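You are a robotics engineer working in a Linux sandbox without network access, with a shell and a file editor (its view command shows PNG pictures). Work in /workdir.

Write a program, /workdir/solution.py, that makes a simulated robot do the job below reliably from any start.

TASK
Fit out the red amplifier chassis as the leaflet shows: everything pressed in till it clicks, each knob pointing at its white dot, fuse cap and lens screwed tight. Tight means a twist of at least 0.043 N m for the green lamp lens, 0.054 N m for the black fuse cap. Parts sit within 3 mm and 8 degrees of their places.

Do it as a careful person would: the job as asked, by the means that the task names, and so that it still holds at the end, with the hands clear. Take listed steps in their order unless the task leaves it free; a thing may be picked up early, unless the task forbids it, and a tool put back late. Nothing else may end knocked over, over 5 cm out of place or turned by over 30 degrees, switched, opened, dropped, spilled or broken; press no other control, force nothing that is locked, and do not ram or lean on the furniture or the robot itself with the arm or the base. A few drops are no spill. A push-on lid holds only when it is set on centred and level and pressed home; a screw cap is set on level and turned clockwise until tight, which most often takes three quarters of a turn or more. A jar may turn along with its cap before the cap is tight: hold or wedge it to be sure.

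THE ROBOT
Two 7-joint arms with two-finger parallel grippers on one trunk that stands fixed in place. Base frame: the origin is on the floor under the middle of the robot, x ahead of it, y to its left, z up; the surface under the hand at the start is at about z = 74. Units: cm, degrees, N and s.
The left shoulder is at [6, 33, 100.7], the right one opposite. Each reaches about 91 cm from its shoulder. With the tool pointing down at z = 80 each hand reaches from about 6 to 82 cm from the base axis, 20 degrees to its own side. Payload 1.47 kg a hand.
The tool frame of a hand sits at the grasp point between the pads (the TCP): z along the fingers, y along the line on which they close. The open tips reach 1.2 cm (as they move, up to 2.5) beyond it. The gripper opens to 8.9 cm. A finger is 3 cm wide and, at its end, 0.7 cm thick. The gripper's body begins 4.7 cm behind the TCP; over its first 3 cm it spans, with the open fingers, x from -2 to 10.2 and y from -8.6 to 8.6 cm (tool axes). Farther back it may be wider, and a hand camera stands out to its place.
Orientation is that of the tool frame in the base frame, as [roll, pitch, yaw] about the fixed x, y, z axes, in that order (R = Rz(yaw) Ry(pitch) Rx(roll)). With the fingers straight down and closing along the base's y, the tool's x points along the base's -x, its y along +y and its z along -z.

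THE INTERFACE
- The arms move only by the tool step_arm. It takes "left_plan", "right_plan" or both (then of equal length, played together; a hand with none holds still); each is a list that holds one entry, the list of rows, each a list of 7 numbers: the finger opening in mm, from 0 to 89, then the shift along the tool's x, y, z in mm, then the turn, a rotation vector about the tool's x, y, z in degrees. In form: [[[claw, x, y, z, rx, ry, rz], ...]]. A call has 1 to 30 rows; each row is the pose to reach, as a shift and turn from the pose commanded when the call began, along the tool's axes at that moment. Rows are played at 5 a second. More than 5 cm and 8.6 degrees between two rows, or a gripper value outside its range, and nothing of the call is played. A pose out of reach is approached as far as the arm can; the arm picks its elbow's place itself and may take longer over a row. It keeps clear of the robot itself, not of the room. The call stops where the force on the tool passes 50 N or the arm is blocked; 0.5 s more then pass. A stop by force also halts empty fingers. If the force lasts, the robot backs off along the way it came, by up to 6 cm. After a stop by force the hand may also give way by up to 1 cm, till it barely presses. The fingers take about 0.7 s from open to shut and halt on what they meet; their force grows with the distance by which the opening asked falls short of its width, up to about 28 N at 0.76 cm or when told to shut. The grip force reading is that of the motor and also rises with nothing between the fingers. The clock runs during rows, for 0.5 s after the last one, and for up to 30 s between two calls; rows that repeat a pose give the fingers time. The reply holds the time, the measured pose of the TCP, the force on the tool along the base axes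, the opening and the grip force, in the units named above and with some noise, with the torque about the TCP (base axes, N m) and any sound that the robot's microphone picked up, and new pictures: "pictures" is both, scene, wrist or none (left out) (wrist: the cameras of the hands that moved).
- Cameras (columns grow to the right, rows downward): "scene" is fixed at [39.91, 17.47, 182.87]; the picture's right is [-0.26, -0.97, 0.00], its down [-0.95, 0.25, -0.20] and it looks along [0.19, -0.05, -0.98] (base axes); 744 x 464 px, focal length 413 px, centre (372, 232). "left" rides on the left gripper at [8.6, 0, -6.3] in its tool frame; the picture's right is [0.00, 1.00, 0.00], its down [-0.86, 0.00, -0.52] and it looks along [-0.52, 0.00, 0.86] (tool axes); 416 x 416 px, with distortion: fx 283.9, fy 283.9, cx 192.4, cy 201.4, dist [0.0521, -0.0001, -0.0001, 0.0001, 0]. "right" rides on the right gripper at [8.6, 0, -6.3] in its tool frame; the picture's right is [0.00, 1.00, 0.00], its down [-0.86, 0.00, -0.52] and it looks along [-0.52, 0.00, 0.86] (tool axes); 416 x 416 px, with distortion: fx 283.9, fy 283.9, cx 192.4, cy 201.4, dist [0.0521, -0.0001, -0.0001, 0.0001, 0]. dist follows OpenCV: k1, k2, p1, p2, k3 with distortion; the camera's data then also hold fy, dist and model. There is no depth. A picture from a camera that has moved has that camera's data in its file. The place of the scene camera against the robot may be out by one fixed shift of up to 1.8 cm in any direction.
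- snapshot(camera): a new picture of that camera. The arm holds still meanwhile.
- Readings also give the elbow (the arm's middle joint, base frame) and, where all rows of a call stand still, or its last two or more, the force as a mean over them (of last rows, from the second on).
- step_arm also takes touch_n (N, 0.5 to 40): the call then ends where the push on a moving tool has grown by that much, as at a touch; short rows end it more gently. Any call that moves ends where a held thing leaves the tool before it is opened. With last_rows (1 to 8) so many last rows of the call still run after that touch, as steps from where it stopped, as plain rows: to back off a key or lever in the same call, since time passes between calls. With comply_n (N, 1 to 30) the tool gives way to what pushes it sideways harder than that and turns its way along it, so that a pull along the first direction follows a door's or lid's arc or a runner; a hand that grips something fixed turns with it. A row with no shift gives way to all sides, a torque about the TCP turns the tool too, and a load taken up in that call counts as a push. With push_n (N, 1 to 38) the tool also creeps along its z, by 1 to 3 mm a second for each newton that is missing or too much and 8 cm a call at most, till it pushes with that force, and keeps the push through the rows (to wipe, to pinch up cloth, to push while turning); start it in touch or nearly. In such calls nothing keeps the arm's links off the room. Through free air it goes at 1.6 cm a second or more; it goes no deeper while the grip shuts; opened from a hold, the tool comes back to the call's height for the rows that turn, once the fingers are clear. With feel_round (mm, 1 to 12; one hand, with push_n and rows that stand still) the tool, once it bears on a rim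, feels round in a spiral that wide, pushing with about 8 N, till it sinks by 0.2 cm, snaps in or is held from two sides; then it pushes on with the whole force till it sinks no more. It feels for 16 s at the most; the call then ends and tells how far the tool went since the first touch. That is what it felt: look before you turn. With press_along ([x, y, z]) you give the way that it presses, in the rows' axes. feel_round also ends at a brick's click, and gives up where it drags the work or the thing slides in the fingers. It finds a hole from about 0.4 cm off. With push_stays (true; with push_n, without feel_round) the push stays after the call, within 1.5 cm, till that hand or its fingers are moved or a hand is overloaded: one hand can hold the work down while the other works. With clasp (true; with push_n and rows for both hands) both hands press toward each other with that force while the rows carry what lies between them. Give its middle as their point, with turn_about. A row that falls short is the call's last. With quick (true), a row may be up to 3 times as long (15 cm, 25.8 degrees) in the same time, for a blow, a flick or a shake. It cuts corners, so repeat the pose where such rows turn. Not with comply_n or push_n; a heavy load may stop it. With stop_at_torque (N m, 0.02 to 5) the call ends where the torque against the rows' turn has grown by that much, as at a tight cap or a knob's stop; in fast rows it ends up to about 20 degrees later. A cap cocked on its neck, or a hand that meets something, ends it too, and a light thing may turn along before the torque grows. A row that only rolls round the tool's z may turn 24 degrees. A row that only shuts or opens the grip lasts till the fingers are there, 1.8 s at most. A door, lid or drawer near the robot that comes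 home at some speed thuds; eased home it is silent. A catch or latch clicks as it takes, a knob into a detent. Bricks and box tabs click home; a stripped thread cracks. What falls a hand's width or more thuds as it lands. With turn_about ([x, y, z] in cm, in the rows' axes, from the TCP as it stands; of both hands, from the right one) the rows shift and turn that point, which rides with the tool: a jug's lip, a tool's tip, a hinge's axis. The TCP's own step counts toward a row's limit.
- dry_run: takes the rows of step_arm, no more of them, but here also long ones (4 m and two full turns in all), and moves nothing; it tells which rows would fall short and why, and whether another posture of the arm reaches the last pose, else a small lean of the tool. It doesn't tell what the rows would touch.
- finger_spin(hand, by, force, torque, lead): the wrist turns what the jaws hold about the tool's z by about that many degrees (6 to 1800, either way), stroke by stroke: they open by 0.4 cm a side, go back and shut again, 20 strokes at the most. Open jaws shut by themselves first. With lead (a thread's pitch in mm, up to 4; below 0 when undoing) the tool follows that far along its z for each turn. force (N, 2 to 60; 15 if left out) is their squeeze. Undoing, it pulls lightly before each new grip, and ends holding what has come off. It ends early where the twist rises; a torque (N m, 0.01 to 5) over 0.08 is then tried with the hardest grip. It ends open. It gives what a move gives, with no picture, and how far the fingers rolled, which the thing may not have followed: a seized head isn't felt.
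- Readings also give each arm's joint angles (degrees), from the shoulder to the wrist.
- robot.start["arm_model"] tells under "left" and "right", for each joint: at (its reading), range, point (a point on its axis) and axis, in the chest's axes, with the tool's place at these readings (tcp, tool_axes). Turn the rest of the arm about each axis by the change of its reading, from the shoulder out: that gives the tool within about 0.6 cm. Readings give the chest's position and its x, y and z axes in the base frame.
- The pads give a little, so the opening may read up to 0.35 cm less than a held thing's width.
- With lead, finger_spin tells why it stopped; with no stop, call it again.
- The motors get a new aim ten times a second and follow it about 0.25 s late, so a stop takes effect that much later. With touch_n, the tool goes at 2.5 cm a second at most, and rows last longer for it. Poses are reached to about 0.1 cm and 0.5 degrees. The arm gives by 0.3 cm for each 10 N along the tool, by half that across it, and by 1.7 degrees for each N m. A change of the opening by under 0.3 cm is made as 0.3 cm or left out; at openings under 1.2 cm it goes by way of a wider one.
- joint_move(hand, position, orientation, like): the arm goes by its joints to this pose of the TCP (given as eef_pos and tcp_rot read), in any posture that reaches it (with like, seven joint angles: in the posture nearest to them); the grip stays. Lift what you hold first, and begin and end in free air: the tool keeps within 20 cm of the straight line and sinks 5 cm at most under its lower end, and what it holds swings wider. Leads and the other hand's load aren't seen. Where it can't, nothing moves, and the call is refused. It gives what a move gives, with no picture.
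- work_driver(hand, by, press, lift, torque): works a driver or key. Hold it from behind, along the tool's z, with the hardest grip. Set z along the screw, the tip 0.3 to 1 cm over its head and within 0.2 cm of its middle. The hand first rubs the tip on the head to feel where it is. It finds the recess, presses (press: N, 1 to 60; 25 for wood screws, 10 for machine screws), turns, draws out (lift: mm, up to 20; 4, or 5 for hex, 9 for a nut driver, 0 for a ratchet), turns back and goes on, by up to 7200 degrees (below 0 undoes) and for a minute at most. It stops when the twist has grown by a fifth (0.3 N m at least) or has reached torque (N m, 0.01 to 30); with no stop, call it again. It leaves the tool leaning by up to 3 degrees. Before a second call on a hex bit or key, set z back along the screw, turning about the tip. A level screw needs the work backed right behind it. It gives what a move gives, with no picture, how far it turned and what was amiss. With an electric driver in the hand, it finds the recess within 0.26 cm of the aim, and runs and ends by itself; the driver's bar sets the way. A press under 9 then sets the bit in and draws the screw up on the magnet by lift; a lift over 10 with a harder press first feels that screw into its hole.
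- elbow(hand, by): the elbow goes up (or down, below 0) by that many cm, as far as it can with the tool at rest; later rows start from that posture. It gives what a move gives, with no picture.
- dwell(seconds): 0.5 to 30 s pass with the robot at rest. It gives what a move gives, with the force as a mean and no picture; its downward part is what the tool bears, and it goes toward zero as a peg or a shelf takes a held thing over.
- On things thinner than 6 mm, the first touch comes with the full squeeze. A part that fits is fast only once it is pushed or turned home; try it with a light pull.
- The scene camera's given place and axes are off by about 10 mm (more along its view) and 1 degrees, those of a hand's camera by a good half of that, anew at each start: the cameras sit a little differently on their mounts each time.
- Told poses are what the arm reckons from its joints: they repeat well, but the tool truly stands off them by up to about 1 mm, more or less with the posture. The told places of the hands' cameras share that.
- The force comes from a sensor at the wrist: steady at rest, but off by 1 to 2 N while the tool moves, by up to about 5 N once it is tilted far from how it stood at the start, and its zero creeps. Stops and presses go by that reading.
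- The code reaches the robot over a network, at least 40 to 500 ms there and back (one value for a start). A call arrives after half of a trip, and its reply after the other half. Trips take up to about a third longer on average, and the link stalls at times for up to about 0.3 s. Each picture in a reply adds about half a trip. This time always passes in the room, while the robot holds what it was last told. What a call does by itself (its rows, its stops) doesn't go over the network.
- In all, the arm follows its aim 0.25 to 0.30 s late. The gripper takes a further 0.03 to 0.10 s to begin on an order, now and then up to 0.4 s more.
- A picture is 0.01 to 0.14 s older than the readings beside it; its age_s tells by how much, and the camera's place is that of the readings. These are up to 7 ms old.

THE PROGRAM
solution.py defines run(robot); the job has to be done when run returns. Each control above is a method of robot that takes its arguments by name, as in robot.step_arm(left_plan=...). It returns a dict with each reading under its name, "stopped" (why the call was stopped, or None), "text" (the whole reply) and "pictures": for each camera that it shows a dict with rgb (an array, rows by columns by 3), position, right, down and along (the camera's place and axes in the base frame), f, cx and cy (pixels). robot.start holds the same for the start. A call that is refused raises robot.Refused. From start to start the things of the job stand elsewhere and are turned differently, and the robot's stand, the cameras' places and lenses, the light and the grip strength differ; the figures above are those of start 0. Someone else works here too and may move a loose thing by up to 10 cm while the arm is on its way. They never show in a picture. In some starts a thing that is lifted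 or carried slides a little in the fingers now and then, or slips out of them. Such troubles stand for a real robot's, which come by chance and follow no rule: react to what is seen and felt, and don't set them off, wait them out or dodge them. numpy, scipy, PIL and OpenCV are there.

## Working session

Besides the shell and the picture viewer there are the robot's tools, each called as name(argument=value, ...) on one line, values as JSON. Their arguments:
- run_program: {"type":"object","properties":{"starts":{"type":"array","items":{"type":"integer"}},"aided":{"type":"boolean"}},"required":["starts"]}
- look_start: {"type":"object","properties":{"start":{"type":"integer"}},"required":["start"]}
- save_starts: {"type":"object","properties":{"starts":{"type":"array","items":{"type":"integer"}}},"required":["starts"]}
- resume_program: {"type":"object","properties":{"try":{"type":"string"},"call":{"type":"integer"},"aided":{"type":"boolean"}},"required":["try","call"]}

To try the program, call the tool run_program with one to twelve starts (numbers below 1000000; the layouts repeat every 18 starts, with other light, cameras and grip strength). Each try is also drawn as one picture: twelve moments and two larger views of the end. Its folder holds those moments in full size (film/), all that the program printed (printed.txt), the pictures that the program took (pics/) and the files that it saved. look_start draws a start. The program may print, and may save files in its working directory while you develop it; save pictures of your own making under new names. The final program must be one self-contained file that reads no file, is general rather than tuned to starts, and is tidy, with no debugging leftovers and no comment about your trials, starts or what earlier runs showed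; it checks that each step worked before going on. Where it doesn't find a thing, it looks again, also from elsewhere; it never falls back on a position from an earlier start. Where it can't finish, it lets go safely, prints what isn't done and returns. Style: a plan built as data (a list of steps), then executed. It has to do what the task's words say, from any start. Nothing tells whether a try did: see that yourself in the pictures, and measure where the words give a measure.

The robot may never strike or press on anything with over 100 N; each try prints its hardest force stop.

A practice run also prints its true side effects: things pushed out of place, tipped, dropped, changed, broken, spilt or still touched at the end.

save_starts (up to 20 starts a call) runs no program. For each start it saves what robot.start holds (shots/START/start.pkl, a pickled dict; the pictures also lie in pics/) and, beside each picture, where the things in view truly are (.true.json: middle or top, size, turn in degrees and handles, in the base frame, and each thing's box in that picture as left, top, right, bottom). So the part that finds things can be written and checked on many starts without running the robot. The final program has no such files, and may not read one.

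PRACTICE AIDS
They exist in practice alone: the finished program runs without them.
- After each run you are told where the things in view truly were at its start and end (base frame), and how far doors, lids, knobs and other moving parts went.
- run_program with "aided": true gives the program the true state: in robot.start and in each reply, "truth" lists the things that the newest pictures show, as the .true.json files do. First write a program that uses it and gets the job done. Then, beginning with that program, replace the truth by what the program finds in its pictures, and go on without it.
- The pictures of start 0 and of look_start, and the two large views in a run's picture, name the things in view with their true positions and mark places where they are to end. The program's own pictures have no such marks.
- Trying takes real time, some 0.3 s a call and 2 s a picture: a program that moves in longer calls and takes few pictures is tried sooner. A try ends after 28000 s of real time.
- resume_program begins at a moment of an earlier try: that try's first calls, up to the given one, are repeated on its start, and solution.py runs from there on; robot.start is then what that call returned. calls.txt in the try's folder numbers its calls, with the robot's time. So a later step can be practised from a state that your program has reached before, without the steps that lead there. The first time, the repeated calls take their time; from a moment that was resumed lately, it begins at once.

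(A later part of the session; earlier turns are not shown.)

View /workdir/pics/m.png

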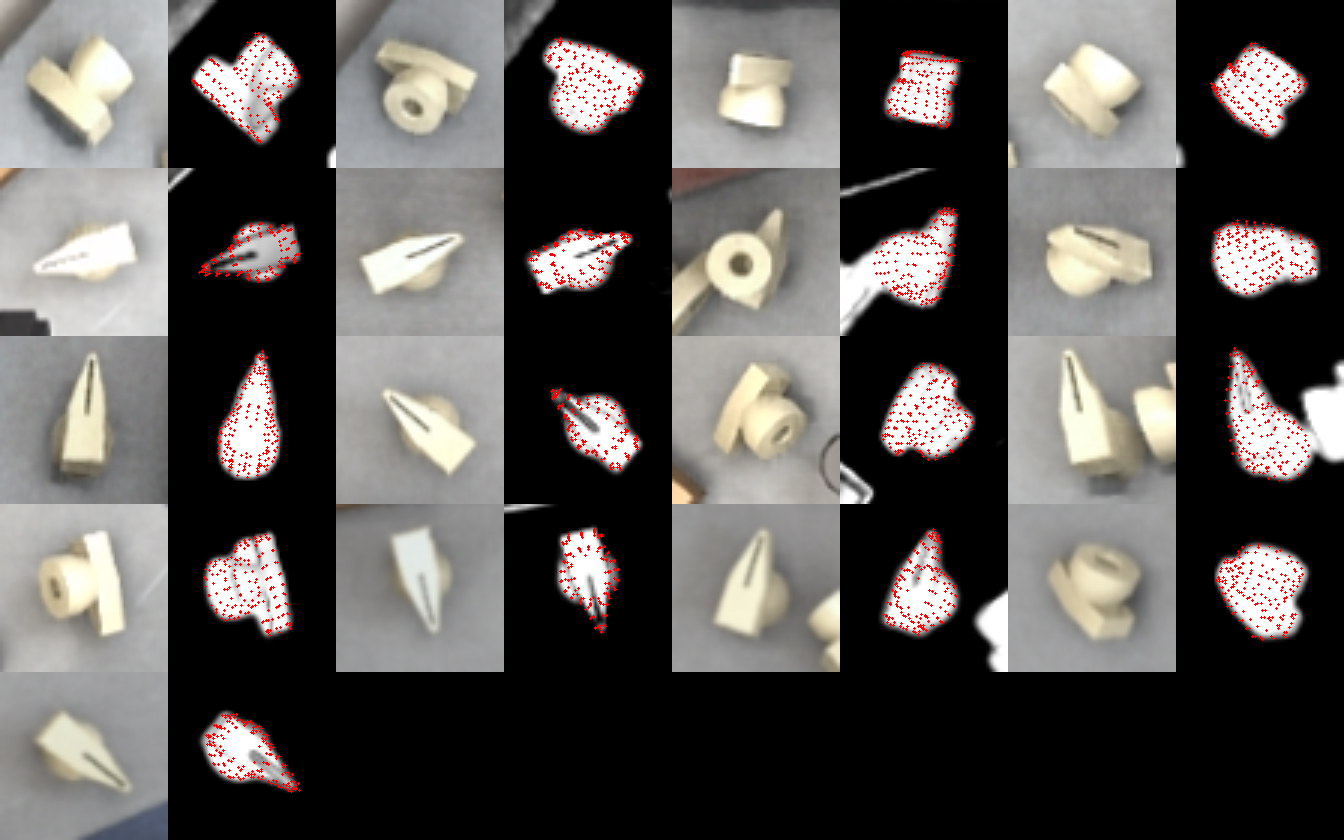

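```bash
cd /workdir && ls && wc -l src/*.py && cat mk.sh
```

```text
addw.py
ba.py
cal.pkl
cal0.pkl
cams0.pkl
carve.pkl
carve.py
ce.py
ce2.py
ce3.py
ce4.py
common.py
dbg.py
dbg2.py
dbg3.py
dbg4.py
det.pkl
draw.py
ed.py
est.pkl
kin_test.py
lg.py
lv.py
m.py
mk.sh
mkres.py
mkworlds.py
mock.py
mock2.py
mont.py
ov.py
pics
pv.py
runs
shots
solution.py
src
src_v28
src_v30
start0
t1.py
tr.py
tr.sh
v1.py
v2.py
v3.py
v4.py
v5.py
v6.py
v7.py
v8.py
vi.py
w1.py
w2.py
w3.py
w4.py
w5.py
w6.py
w7.py
w8.py
w9.py
worlds.pkl
    93 src/a_head.py
   198 src/b_robot.py
   167 src/c_things.py
   261 src/d_hand.py
    26 src/e1.py
    20 src/e10.py
    19 src/e11.py
    49 src/e12.py
    16 src/e2.py
    22 src/e3.py
    16 src/e4.py
    17 src/e5.py
    73 src/e6.py
    12 src/e7.py
    20 src/e8.py
    29 src/e9.py
   376 src/e_plan.py
   196 src/f_view.py
   283 src/g_parts.py
   189 src/h_eyes.py
   382 src/i_job.py
     8 src/r.py
    41 src/x_exp.py
   131 src/x_hand.py
    47 src/x_kin.py
    69 src/x_lib.py
    32 src/x_log.py
  2792 total
cd /workdir; F="src/a_head.py src/b_robot.py src/c_things.py src/d_hand.py src/f_view.py src/g_parts.py src/h_eyes.py src/e_plan.py src/i_job.py"
if [ "$1" = final ]; then cat $F | grep -v '#L$' > solution.py; else cat $F src/x_log.py $(for f in "$@"; do echo src/$f.py; done) > solution.py; fi; python3 -m py_compile solution.py && rm -rf __pycache__
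```

```bash
cd /workdir && cat src/a_head.py src/b_robot.py src/c_things.py
```

```text
"""Fits out the amplifier chassis as its leaflet shows. Lengths are in cm, angles in degrees."""
from contextlib import suppress
from dataclasses import dataclass
from itertools import islice

import cv2
import numpy as np
from scipy import ndimage
from scipy.optimize import least_squares
from scipy.spatial.transform import Rotation

HANDS = ("left", "right")
X, Y, Z = np.eye(3)


class Trouble(Exception):
    """A step did not go as planned."""


class NoWay(Trouble):
    """The arm cannot be brought into a posture."""


# ---------------------------------------------------------------- geometry

def unit(v):
    v = np.asarray(v, float)
    return v / np.linalg.norm(v, axis=-1, keepdims=True)


def turn(axis, degrees):
    return Rotation.from_rotvec(np.asarray(axis, float) * degrees, degrees=True).as_matrix()


def rotvec(R):
    return Rotation.from_matrix(R).as_rotvec(degrees=True)


def pose(p=(0, 0, 0), R=None):
    T = np.eye(4)
    T[:3, 3] = p
    if R is not None:
        T[:3, :3] = R
    return T


def inverse(T):
    return pose(-T[:3, :3].T @ T[:3, 3], T[:3, :3].T)


def apply(T, points):
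    return np.asarray(points, float) @ T[:3, :3].T + T[:3, 3]


def shifted(T, d):
    return pose(T[:3, 3] + d, T[:3, :3])


def between(A, B, t):
    """The pose at the fraction t of the straight way from A to B."""
    w = rotvec(A[:3, :3].T @ B[:3, :3])
    return pose(A[:3, 3] + t * (B[:3, 3] - A[:3, 3]), A[:3, :3] @ turn(w, t))


def apart(A, B):
    """Distance and angle between two poses."""
    return np.linalg.norm(A[:3, 3] - B[:3, 3]), np.linalg.norm(rotvec(A[:3, :3].T @ B[:3, :3]))


def along(p, axis):
    """A pose at p with its z along the axis and its y level."""
    z = unit(axis)
    y = Y if abs(z[2]) > 0.9 else unit(np.cross(Z, z))
    x = unit(np.cross(y, z))
    return pose(p, np.c_[x, np.cross(z, x), z])


def heading(v):
    return np.degrees(np.arctan2(v[1], v[0]))


def level(degrees):
    return np.array([np.cos(np.radians(degrees)), np.sin(np.radians(degrees)), 0.0])


def wrap(degrees):
    return (degrees + 180.0) % 360.0 - 180.0


def pointing(yaw, lean=0.0, roll=0.0):
    """Tool axes: fingers down, leant toward the heading yaw, camera ahead of them at roll 0."""
    return turn(Z, yaw) @ turn(Y, -lean) @ np.diag([1.0, -1.0, -1.0]) @ turn(Z, roll)


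# ---------------------------------------------------------------- the robot's body

# Spheres round the left arm with all joints at zero: link, offset from the shoulder, radius.
ARM_SPHERES = np.array([
    (1, 0, -7.5, 1, 6.3), (1, 0, -7.5, 10, 6.2), (1, 0, -1, 11, 5.8), (1, 0, 0, 17, 5.2),
    (2, 0.5, 0, 23, 5.3), (2, 5.3, -2.5, 29.3, 5.8), (3, 5.3, 6, 29.3, 5.8), (3, 1.4, 6, 33.7, 5.4),
    (3, -2.5, 6, 38, 5.7), (3, -2.5, 0, 38.5, 5.4), (3, -2.5, 0, 44, 4.8),
    (4, -2.5, 0.5, 49, 4.7), (4, -2.5, 4, 53, 3.4), (4, -2.5, 6.5, 56.5, 3.1), (4, -2.5, 6.8, 60, 3.5),
    (4, -2.5, 5.5, 63.5, 4.5), (5, -2.5, -1.5, 63.5, 5.0), (5, -6.5, 0, 64.8, 4.9),
    (5, -9.8, 0, 64.3, 5.0), (5, -10.1, 0, 68.5, 4.4)])
LINK_ROOM = ARM_SPHERES[:, 4] + np.where(np.arange(len(ARM_SPHERES)) < 15, 3.0, 1.0)     # radii with a safe margin
CAMERA_IN_TOOL = pose((8.6, 0, -6.3), np.c_[Y, unit((-0.8562, 0, -0.5166)), unit((-0.5166, 0, 0.8562))])
PAD_LENGTH = 3.8
BODY = 40               # the hand's spheres from this one on lie behind the pads


def tip_reach(gap):
    """How far the finger tips stand beyond the TCP at this opening."""
    return np.sqrt(5.5 ** 2 - (gap / 2 - 0.9) ** 2) - 3.0


def hand_spheres(gap):
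    """Spheres (x, y, z, radius) that fill the gripper and its camera, in tool axes."""
    tip, half = tip_reach(gap), gap / 2
    swing = np.arcsin((half - 0.9) / 5.5) + 0.3
    out = [(x * (1.55 - r), s * (half + r), tip - back, r) for s in (-1, 1) for x in (-1, -0.33, 0.33, 1)
           for back, r in ((0.35, 0.35), (0.95, 0.4), (1.7, 0.5), (2.5, 0.52), (3.3, 0.55))]
    for s in (-1, 1):
        out += [(x, s * (half + 1.1), tip - 4.5, 0.8) for x in (-0.8, 0.8)]
        out += [(x, s * (1.3 + share * (half - 0.7)), share * (tip + 3) - 8.4, 0.65) for x in (-1.4, 0, 1.4) for share in (0.5, 0.75)]
        out += [(0, s * (half + 2.5), tip - 6.0, 1.0),
                (0, s * (3.5 + 5.3 * np.sin(swing)), -9.06 + 5.3 * np.cos(swing), 0.9)]
    out += [(x, y, -5.6, 1.0) for x in (-1.1, 1.1) for y in np.linspace(-4, 4, 6)]
    for z, r in ((-7.3, 2.5), (-10, 3.0), (-12.7, 3.5)):
        out += [(0, y * (5.2 - r), z, r) for y in (-1, 0, 1)]
    out += [(0, 0, -16.5, 4.2), (0, 4.6, -16.3, 1.5), (0, -4.6, -16.3, 1.5),
            (9.3, 0, -7.4, 2.2), (7, 0, -9.2, 0.9), (5, 0, -10.6, 0.9)]
    out += [(-5.1, y, z, 1.6) for y in (-0.9, 0.9) for z in (-8.3, -10.3)]
    return np.array(out)


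class Arm:
    """Kinematics of one arm; every method takes a batch of postures."""

    def __init__(self, start, side):
        model = start["arm_model"][side]
        points, axes = np.array(model["point"], float), unit(model["axis"])
        tool = pose(model["tcp"], np.array(model["tool_axes"], float).T)
        for j, angle in enumerate(model["at"]):
            R = turn(axes[j], -angle)
            back = pose(points[j] - R @ points[j], R)
            points[j + 1:], axes[j + 1:] = apply(back, points[j + 1:]), axes[j + 1:] @ R.T
            tool = back @ tool
        chest = np.array(start["chest position"], float)
        self.points, self.axes = points + chest, np.round(axes)
        self.tool = pose(tool[:3, 3] + chest, np.round(tool[:3, :3]))
        self.shoulder = self.points[0]
        self.mirror = 1 if side == "left" else -1
        self.low, self.high = (np.array(model["range"], float) + [6, -6]).T
        self.low[[0, 2, 3, 5]], self.high[[0, 2, 3]] = (-125, -120, 24, -78), (125, 120, 155)
        self.link = ARM_SPHERES[:, 0].astype(int)
        self.centres = ARM_SPHERES[:, 1:4] * [1, self.mirror, 1] + self.shoulder
        self.cross = np.array([np.cross(np.eye(3), a) for a in self.axes])

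    def frames(self, q):
        q = np.radians(np.atleast_2d(q))[..., None, None]
        step = np.tile(np.eye(4), (len(q), 7, 1, 1))
        step[..., :3, :3] += np.sin(q) * self.cross + (1 - np.cos(q)) * (self.cross @ self.cross)
        step[..., :3, 3] = self.points - (step[..., :3, :3] @ self.points[..., None])[..., 0]
        for j in range(1, 7):
            step[:, j] = step[:, j - 1] @ step[:, j]
        return step

    def forward(self, q):
        return self.frames(q)[:, 6] @ self.tool

    def spheres(self, q):
        """Centres of the arm's spheres, and the tool's poses."""
        F = self.frames(q)
        L = F[:, self.link]
        return (L[..., :3, :3] @ self.centres[..., None])[..., 0] + L[..., :3, 3], F[:, 6] @ self.tool

    def jacobian(self, F):
        axes = (F[..., :3, :3] @ self.axes[..., None])[..., 0]
        points = (F[..., :3, :3] @ self.points[..., None])[..., 0] + F[..., :3, 3]
        tip = (F[:, 6] @ self.tool)[:, None, :3, 3]
        return np.concatenate([np.cross(axes, tip - points), 20 * axes], 2)

    def agility(self, q):
        """How far the postures are from a singular one."""
        return np.linalg.svd(self.jacobian(self.frames(q)), compute_uv=False)[:, -1]

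    def solve(self, q, target, rounds=40):
        """Postures near q that put the tool at the target(s), and whether each got there."""
        q = np.array(np.atleast_2d(q), float)
        target = np.broadcast_to(target, (len(q), 4, 4))
        miss = np.full(len(q), np.inf)
        live = np.arange(len(q))
        for _ in range(rounds):
            F = self.frames(q[live])
            T, goal = F[:, 6] @ self.tool, target[live]
            spin = Rotation.from_matrix(goal[:, :3, :3] @ T[:, :3, :3].transpose(0, 2, 1)).as_rotvec()
            error = np.c_[goal[:, :3, 3] - T[:, :3, 3], 20 * spin]
            miss[live] = np.linalg.norm(error, axis=1)
            going = miss[live] > 0.01
            if not going.any():
                break
            live, J, error = live[going], self.jacobian(F[going]), error[going]
            error *= np.minimum(1, 12 / miss[live])[:, None]
            change = J @ np.linalg.solve(J.transpose(0, 2, 1) @ J + 0.4 * np.eye(6), error[..., None])
            q[live] = np.clip(q[live] + np.degrees(change[..., 0]), self.low, self.high)
        return q, miss < 0.05

    def follow(self, q, poses):
        """The postures that rows through these poses lead to, and whether all were reached."""
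        q = np.atleast_2d(q)
        way, fine = [], np.ones(len(q), bool)
        for T in poses:
            nxt, reached = self.solve(q, T, 12)
            fine &= reached & (np.abs(nxt - q).max(1) < 25)
            q = nxt
            way.append(q)
        return np.stack(way, 1), fine

    def seeds(self, target):
        """Elbow-up postures to start from, with the wrist bent either way."""
        wrist = target[:3, 3] - 24.7 * target[:3, 2] - self.shoulder
        base = -self.mirror * heading(wrist)
        reach = np.clip(np.linalg.norm(wrist), 25, 64)
        lift, bend = np.interp(reach, [25, 45, 64], [-40, 5, 60]), np.interp(reach, [25, 45, 64], [140, 110, 40])
        return np.array([(base + a, lift, -1.3 * a, bend, j5, j6, j7)
                         for a in (-50, -25, 0, 25, 50) for j5, j6 in ((0, 50), (0, -40), (-110, 40), (110, 40))
                         for j7 in (-90, 90)])

    def within_reach(self, targets, spare=0.0):
        """A quick test that leaves out poses which no posture can reach."""
        z = targets[:, :3, 2]
        d = targets[:, :3, 3] - 24.67 * z - self.shoulder
        axial = (d * z).sum(1)
        radial = np.sqrt(np.maximum((d * d).sum(1) - axial ** 2, 0))
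        return np.hypot(radial - 7.6, axial) < 64.6 - spare


# ---------------------------------------------------------------- obstacles

class Solids:
    """Boxes (pose, half sizes) and cylinders (pose of the middle, radius, half length)."""

    def __init__(self, boxes=(), cylinders=()):
        self.boxes, self.cylinders = list(boxes), list(cylinders)

    def __add__(self, other):
        return Solids(self.boxes + other.boxes, self.cylinders + other.cylinders)

    def clearance(self, centres, radii):
        """The least gap between the solids and each of a batch of sphere sets."""
        least = np.full(len(centres), 4.0)
        centres = centres.astype(np.float32)
        middle = centres.mean(1)
        span = np.linalg.norm(centres - middle[:, None], axis=2).max(1) + radii.max()
        for T, *size in self.boxes + self.cylinders:
            near = np.flatnonzero(self.distance(middle, T, size) - span < least)
            if len(near):
                gaps = (self.distance(centres[near], T, size) - radii).min(1)
                least[near] = np.minimum(least[near], gaps)
        return least

    @staticmethod
    def distance(points, T, size):
        local = (points - T[:3, 3].astype(np.float32)) @ T[:3, :3].astype(np.float32)
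        x, y, z = np.abs(local[..., 0]), np.abs(local[..., 1]), np.abs(local[..., 2])
        if len(size) == 1:
            out = [x - float(size[0][0]), y - float(size[0][1]), z - float(size[0][2])]
        else:
            out = [np.hypot(x, y) - float(size[0]), z - float(size[1])]
        outside = np.sqrt(sum(np.maximum(o, 0) ** 2 for o in out))
        return outside + np.minimum(np.maximum.reduce(out), 0)


def box(low, high, frame=np.eye(4)):
    low, high = np.array(low, float), np.array(high, float)
    return frame @ pose((low + high) / 2), (high - low) / 2


def cylinder(frame, radius, bottom, top):
    return frame @ pose((0, 0, (bottom + top) / 2)), radius, (top - bottom) / 2


def carried(poses, spheres):
    """Centres of spheres given in tool axes, for a batch of tool poses."""
    return spheres[:, :3] @ poses[:, :3, :3].transpose(0, 2, 1) + poses[:, None, :3, 3]



def sphere_gaps(a, a_radii, b, b_radii):
    """The least gap between two batches of sphere sets."""
    return (np.linalg.norm(a[:, :, None] - b[:, None], axis=3) - a_radii[:, None] - b_radii).min((1, 2))


# ---------------------------------------------------------------- the things of the job

@dataclass(frozen=True, eq=False)
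class Kind:
    """A kind of part. Its frame lies at the middle of its foot, with z up its axis."""
    name: str
    count: int
    outline: tuple          # (height, radius) from the foot to the top
    width: float            # where the pads take it
    lows: tuple             # heights for the pads' lowest corner when it stands
    middles: tuple = ()     # heights for the middle of the pads when it lies
    rest: tuple = ()        # lying: height of the foot's middle, and slope of the axis
    holes: tuple = ()       # its holes in the rack, along the bench's y
    pins: float = 0.0       # how far its foot goes into such a hole

    @property
    def length(self):
        return self.outline[-1][0]

    @property
    def girth(self):
        """The width that open fingers have to pass."""
        return max(self.width, 2 * max(r for z, r in self.outline if z > min(self.lows)))

    @property
    def spheres(self):
        """Spheres (x, y, z, radius) that fill it."""
        heights, radii = np.array(self.outline).T
        z = np.linspace(0.4, self.length - 0.4, int(self.length) + 1)
        r = np.minimum(np.interp(z, heights, radii), np.minimum(z, self.length - z))
        body = np.c_[0 * z, 0 * z, z, r]
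        return np.r_[body, [(0, 1.4, 1.5, 0.45), (0, -0.7, 1.4, 0.6)]] if self is KNOB else body


CAPACITOR = Kind("filter capacitor", 1, ((0, 0.95), (1.1, 0.95), (1.1, 1.55), (1.8, 1.55), (1.8, 1.75), (7.3, 1.75)),
                 3.5, (3.4, 4.4), (4.2, 5.2), (1.75, 0), (5.25,), 1.1)
RECTIFIER = Kind("rectifier valve", 1, ((0, 0.95), (1.1, 0.95), (1.1, 1.65), (3.3, 1.65), (3.3, 1.5), (6.3, 1.95),
                                        (9.2, 1.45), (10.0, 1.0), (10.4, 0)),
                 3.9, (4.6,), (6.3,), (1.57, 2.8), (11.8,), 1.1)
OUTPUT = Kind("output valve", 2, ((0, 0.95), (1.1, 0.95), (1.1, 1.6), (3.2, 1.6), (3.2, 1.47), (7.6, 1.47),
                                  (8.3, 1.0), (8.6, 0)),
              2.95, (3.8, 4.8), (5.2, 6.0), (1.64, -1.6), (18.4, 25.0), 1.1)
PREAMP = Kind("preamp valve", 3, ((0, 0.6), (0.75, 0.6), (0.75, 1.03), (4.7, 1.03), (5.7, 0)),
              2.0, (1.9, 2.8), (3.0, 3.7), (1.0, 0), (31.1, 36.3, 41.5), 0.75)
CAN = Kind("shielding can", 3, ((0, 1.35), (6.2, 1.35)), 2.7, (2.4, 3.6), (3.4, 4.4), (1.35, 0))
FUSE = Kind("fuse", 1, ((0, 0.32), (3.2, 0.32)), 0.63, (2.0,), (2.4,), (0.32, 0), (0.0,), 1.6)
LENS = Kind("lamp lens", 1, ((0, 1.02), (0.7, 1.02), (0.7, 0.8), (1.2, 0.8), (1.7, 0.4)), 2.0, (0.17,))
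CAP = Kind("fuse cap", 1, ((0, 1.03), (2.0, 1.03), (2.4, 0.9)), 2.0, (0.7, 1.25), (1.4,), (1.03, 0))
KNOB = Kind("knob", 5, ((0, 0.95), (0.9, 0.7), (2.0, 0.6)), 1.2, (1.2,))
KINDS = (CAPACITOR, RECTIFIER, OUTPUT, PREAMP, CAN, FUSE, LENS, CAP, KNOB)


@dataclass(eq=False)
class Part:
    kind: Kind
    frame: np.ndarray
    fitted: bool = False    # in its seat, whether fast or not
    turned: float = 0.0     # how far it has been screwed on

    @property
    def stands(self):
        return self.frame[2, 2] > 0.8

    @property
    def middle(self):
        return apply(self.frame, (0, 0, self.kind.length / 2))

    def solids(self):
        if self.kind is KNOB:
            return Solids([box((-0.6, -1.27, 0.8), (0.6, 1.8, 2), self.frame)], [cylinder(self.frame, 0.95, 0, 0.8)])
        outline = self.kind.outline
        return Solids((), [cylinder(self.frame, max(r, s), a, b)
                           for (a, r), (b, s) in zip(outline, outline[1:]) if b > a])


def lying(kind, place, yaw):
    """The frame of a part that lies on a level top with its middle over place and its top toward yaw."""
    height, slope = kind.rest
    R = turn(Z, yaw) @ turn(Y, 90 - slope)
    return pose(np.asarray(place) - level(yaw) * kind.length / 2 + height * Z, R)


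@dataclass(frozen=True)
class Step:
    """One step of the leaflet; seat is where the part's foot ends, in the chassis's frame."""
    name: str
    kind: Kind
    seat: tuple
    travel: float           # from the first touch to the seat
    way: str = "press"      # press in till it clicks, cover a valve till it clicks, drop in, or screw
    torque: float = 0.0     # N m at which a screwed part is tight


RACK_TOP = 1.6
DECK = 5.8
VALVE_ROW, CONTROL_ROW = 0.6, -6.3
PREAMPS = (-18.0, -11.8, -5.6)
SHAFTS = (-18.5, -12.9, -7.3, -1.7, 3.9)
OCTALS = ((-16.5, 6.9), (17.5, VALVE_ROW), (9.5, VALVE_ROW), (2.0, VALVE_ROW))
LAMP, FUSE_HOLDER = (11.0, CONTROL_ROW), (17.5, CONTROL_ROW)
CHASSIS = ((-22, -10, 0), (22, 10, DECK))
# Where the chassis can be gripped, at its transformers: place, heading of the line between the pads, width.
HANDLES = (((-2.3, 7.3), 90, 4.7), ((13.7, 7.3), 90, 4.7), ((-2.3, 7.3), 0, 7.0))

PLAN = [
    Step("filter capacitor", CAPACITOR, (*OCTALS[0], 6.0), 1.1),
    Step("rectifier valve", RECTIFIER, (*OCTALS[1], 6.0), 1.1),
    *[Step(f"output valve {n}", OUTPUT, (*at, 6.0), 1.1) for n, at in enumerate(OCTALS[2:], 1)],
    *[Step(f"preamp valve {n}", PREAMP, (x, VALVE_ROW, 5.95), 0.75) for n, x in enumerate(PREAMPS, 1)],
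    *[Step(f"shielding can {n}", CAN, (x, VALVE_ROW, 5.95), 5.7, "cover") for n, x in enumerate(PREAMPS, 1)],
    Step("fuse", FUSE, (*FUSE_HOLDER, 5.85), 1.9, "drop"),
    Step("lamp lens", LENS, (*LAMP, 6.05), 1.25, "screw", 0.043),
    Step("fuse cap", CAP, (*FUSE_HOLDER, 7.05), 2.1, "screw", 0.054),
    *[Step(f"knob {n}", KNOB, (x, CONTROL_ROW, 6.1), 1.05) for n, x in enumerate(SHAFTS, 1)],
]

# The bench top and the rack, in the bench's frame: on the top, under the fuse's hole of the rack.
BENCH = ((-11.5, -13.5, -4), (76, 56.5, 0))
RACK = ((-2.07, -1.68, 0), (2.07, 44.03, RACK_TOP))


class World:
    """What is known of the workplace."""

    def __init__(self, bench, chassis):
        self.bench, self.chassis, self.parts = bench, chassis, []
        self.placed = {}                # the part in each step's seat
        self.reserved = Solids()        # where the chassis is about to go
        self.left = {}                  # for each part, the frames that it has been taken from
        self.failed = []                # poses of the tool in which a part did not go home

    def room(self):
        boxes = [BENCH, RACK, ((-90, 57, -74), (90, 90, 150)), ((-13, -90, -74), (90, -14.5, 70)),
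                 ((36, -14, 0), (76, 57, 30))]
        return Solids([box(*b, self.bench) for b in boxes] + [box((-20, -48, 60), (17, 48, 74))])

    def bare_chassis(self):
        boxes = [CHASSIS, ((9, 6, DECK), (18.4, 8.6, 11)), ((9.8, 4.9, DECK), (17.6, 9.7, 10.3)),
                 ((-5.8, 6, DECK), (1.2, 8.6, 9.8)), ((-5.2, 4.9, DECK), (0.6, 9.7, 9.3))]
        posts = [(at, 1.75, 7.1) for at in OCTALS] + [((x, VALVE_ROW), 1.1, 6.7) for x in PREAMPS]
        posts += [((x, CONTROL_ROW), 0.3, 7.15) for x in SHAFTS]
        posts += [(LAMP, 0.7, 6.55), (LAMP, 0.35, 7.3), (FUSE_HOLDER, 1.1, 7.1), (FUSE_HOLDER, 0.66, 7.75)]
        return Solids([box(*b, self.chassis) for b in boxes],
                      [cylinder(self.chassis @ pose((*at, 0)), r, DECK, top) for at, r, top in posts])

    def solids(self, without=()):
        return sum((p.solids() for p in self.parts if p not in without), self.room() + self.bare_chassis())

    def seat(self, step):
        return self.chassis @ pose(step.seat)

    def move_chassis(self, frame):
        for part in self.parts:
            if part.fitted:
                part.frame = frame @ inverse(self.chassis) @ part.frame
        self.chassis = frame

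    def on_deck(self, part):
        return part.frame[2, 3] > self.chassis[2, 3] + DECK - 0.5

    def holes(self, kind):
        return [self.bench @ pose((0, y, RACK_TOP - kind.pins)) for y in kind.holes]

    def loose(self, kind=None):
        return [p for p in self.parts if not p.fitted and kind in (None, p.kind)]
```

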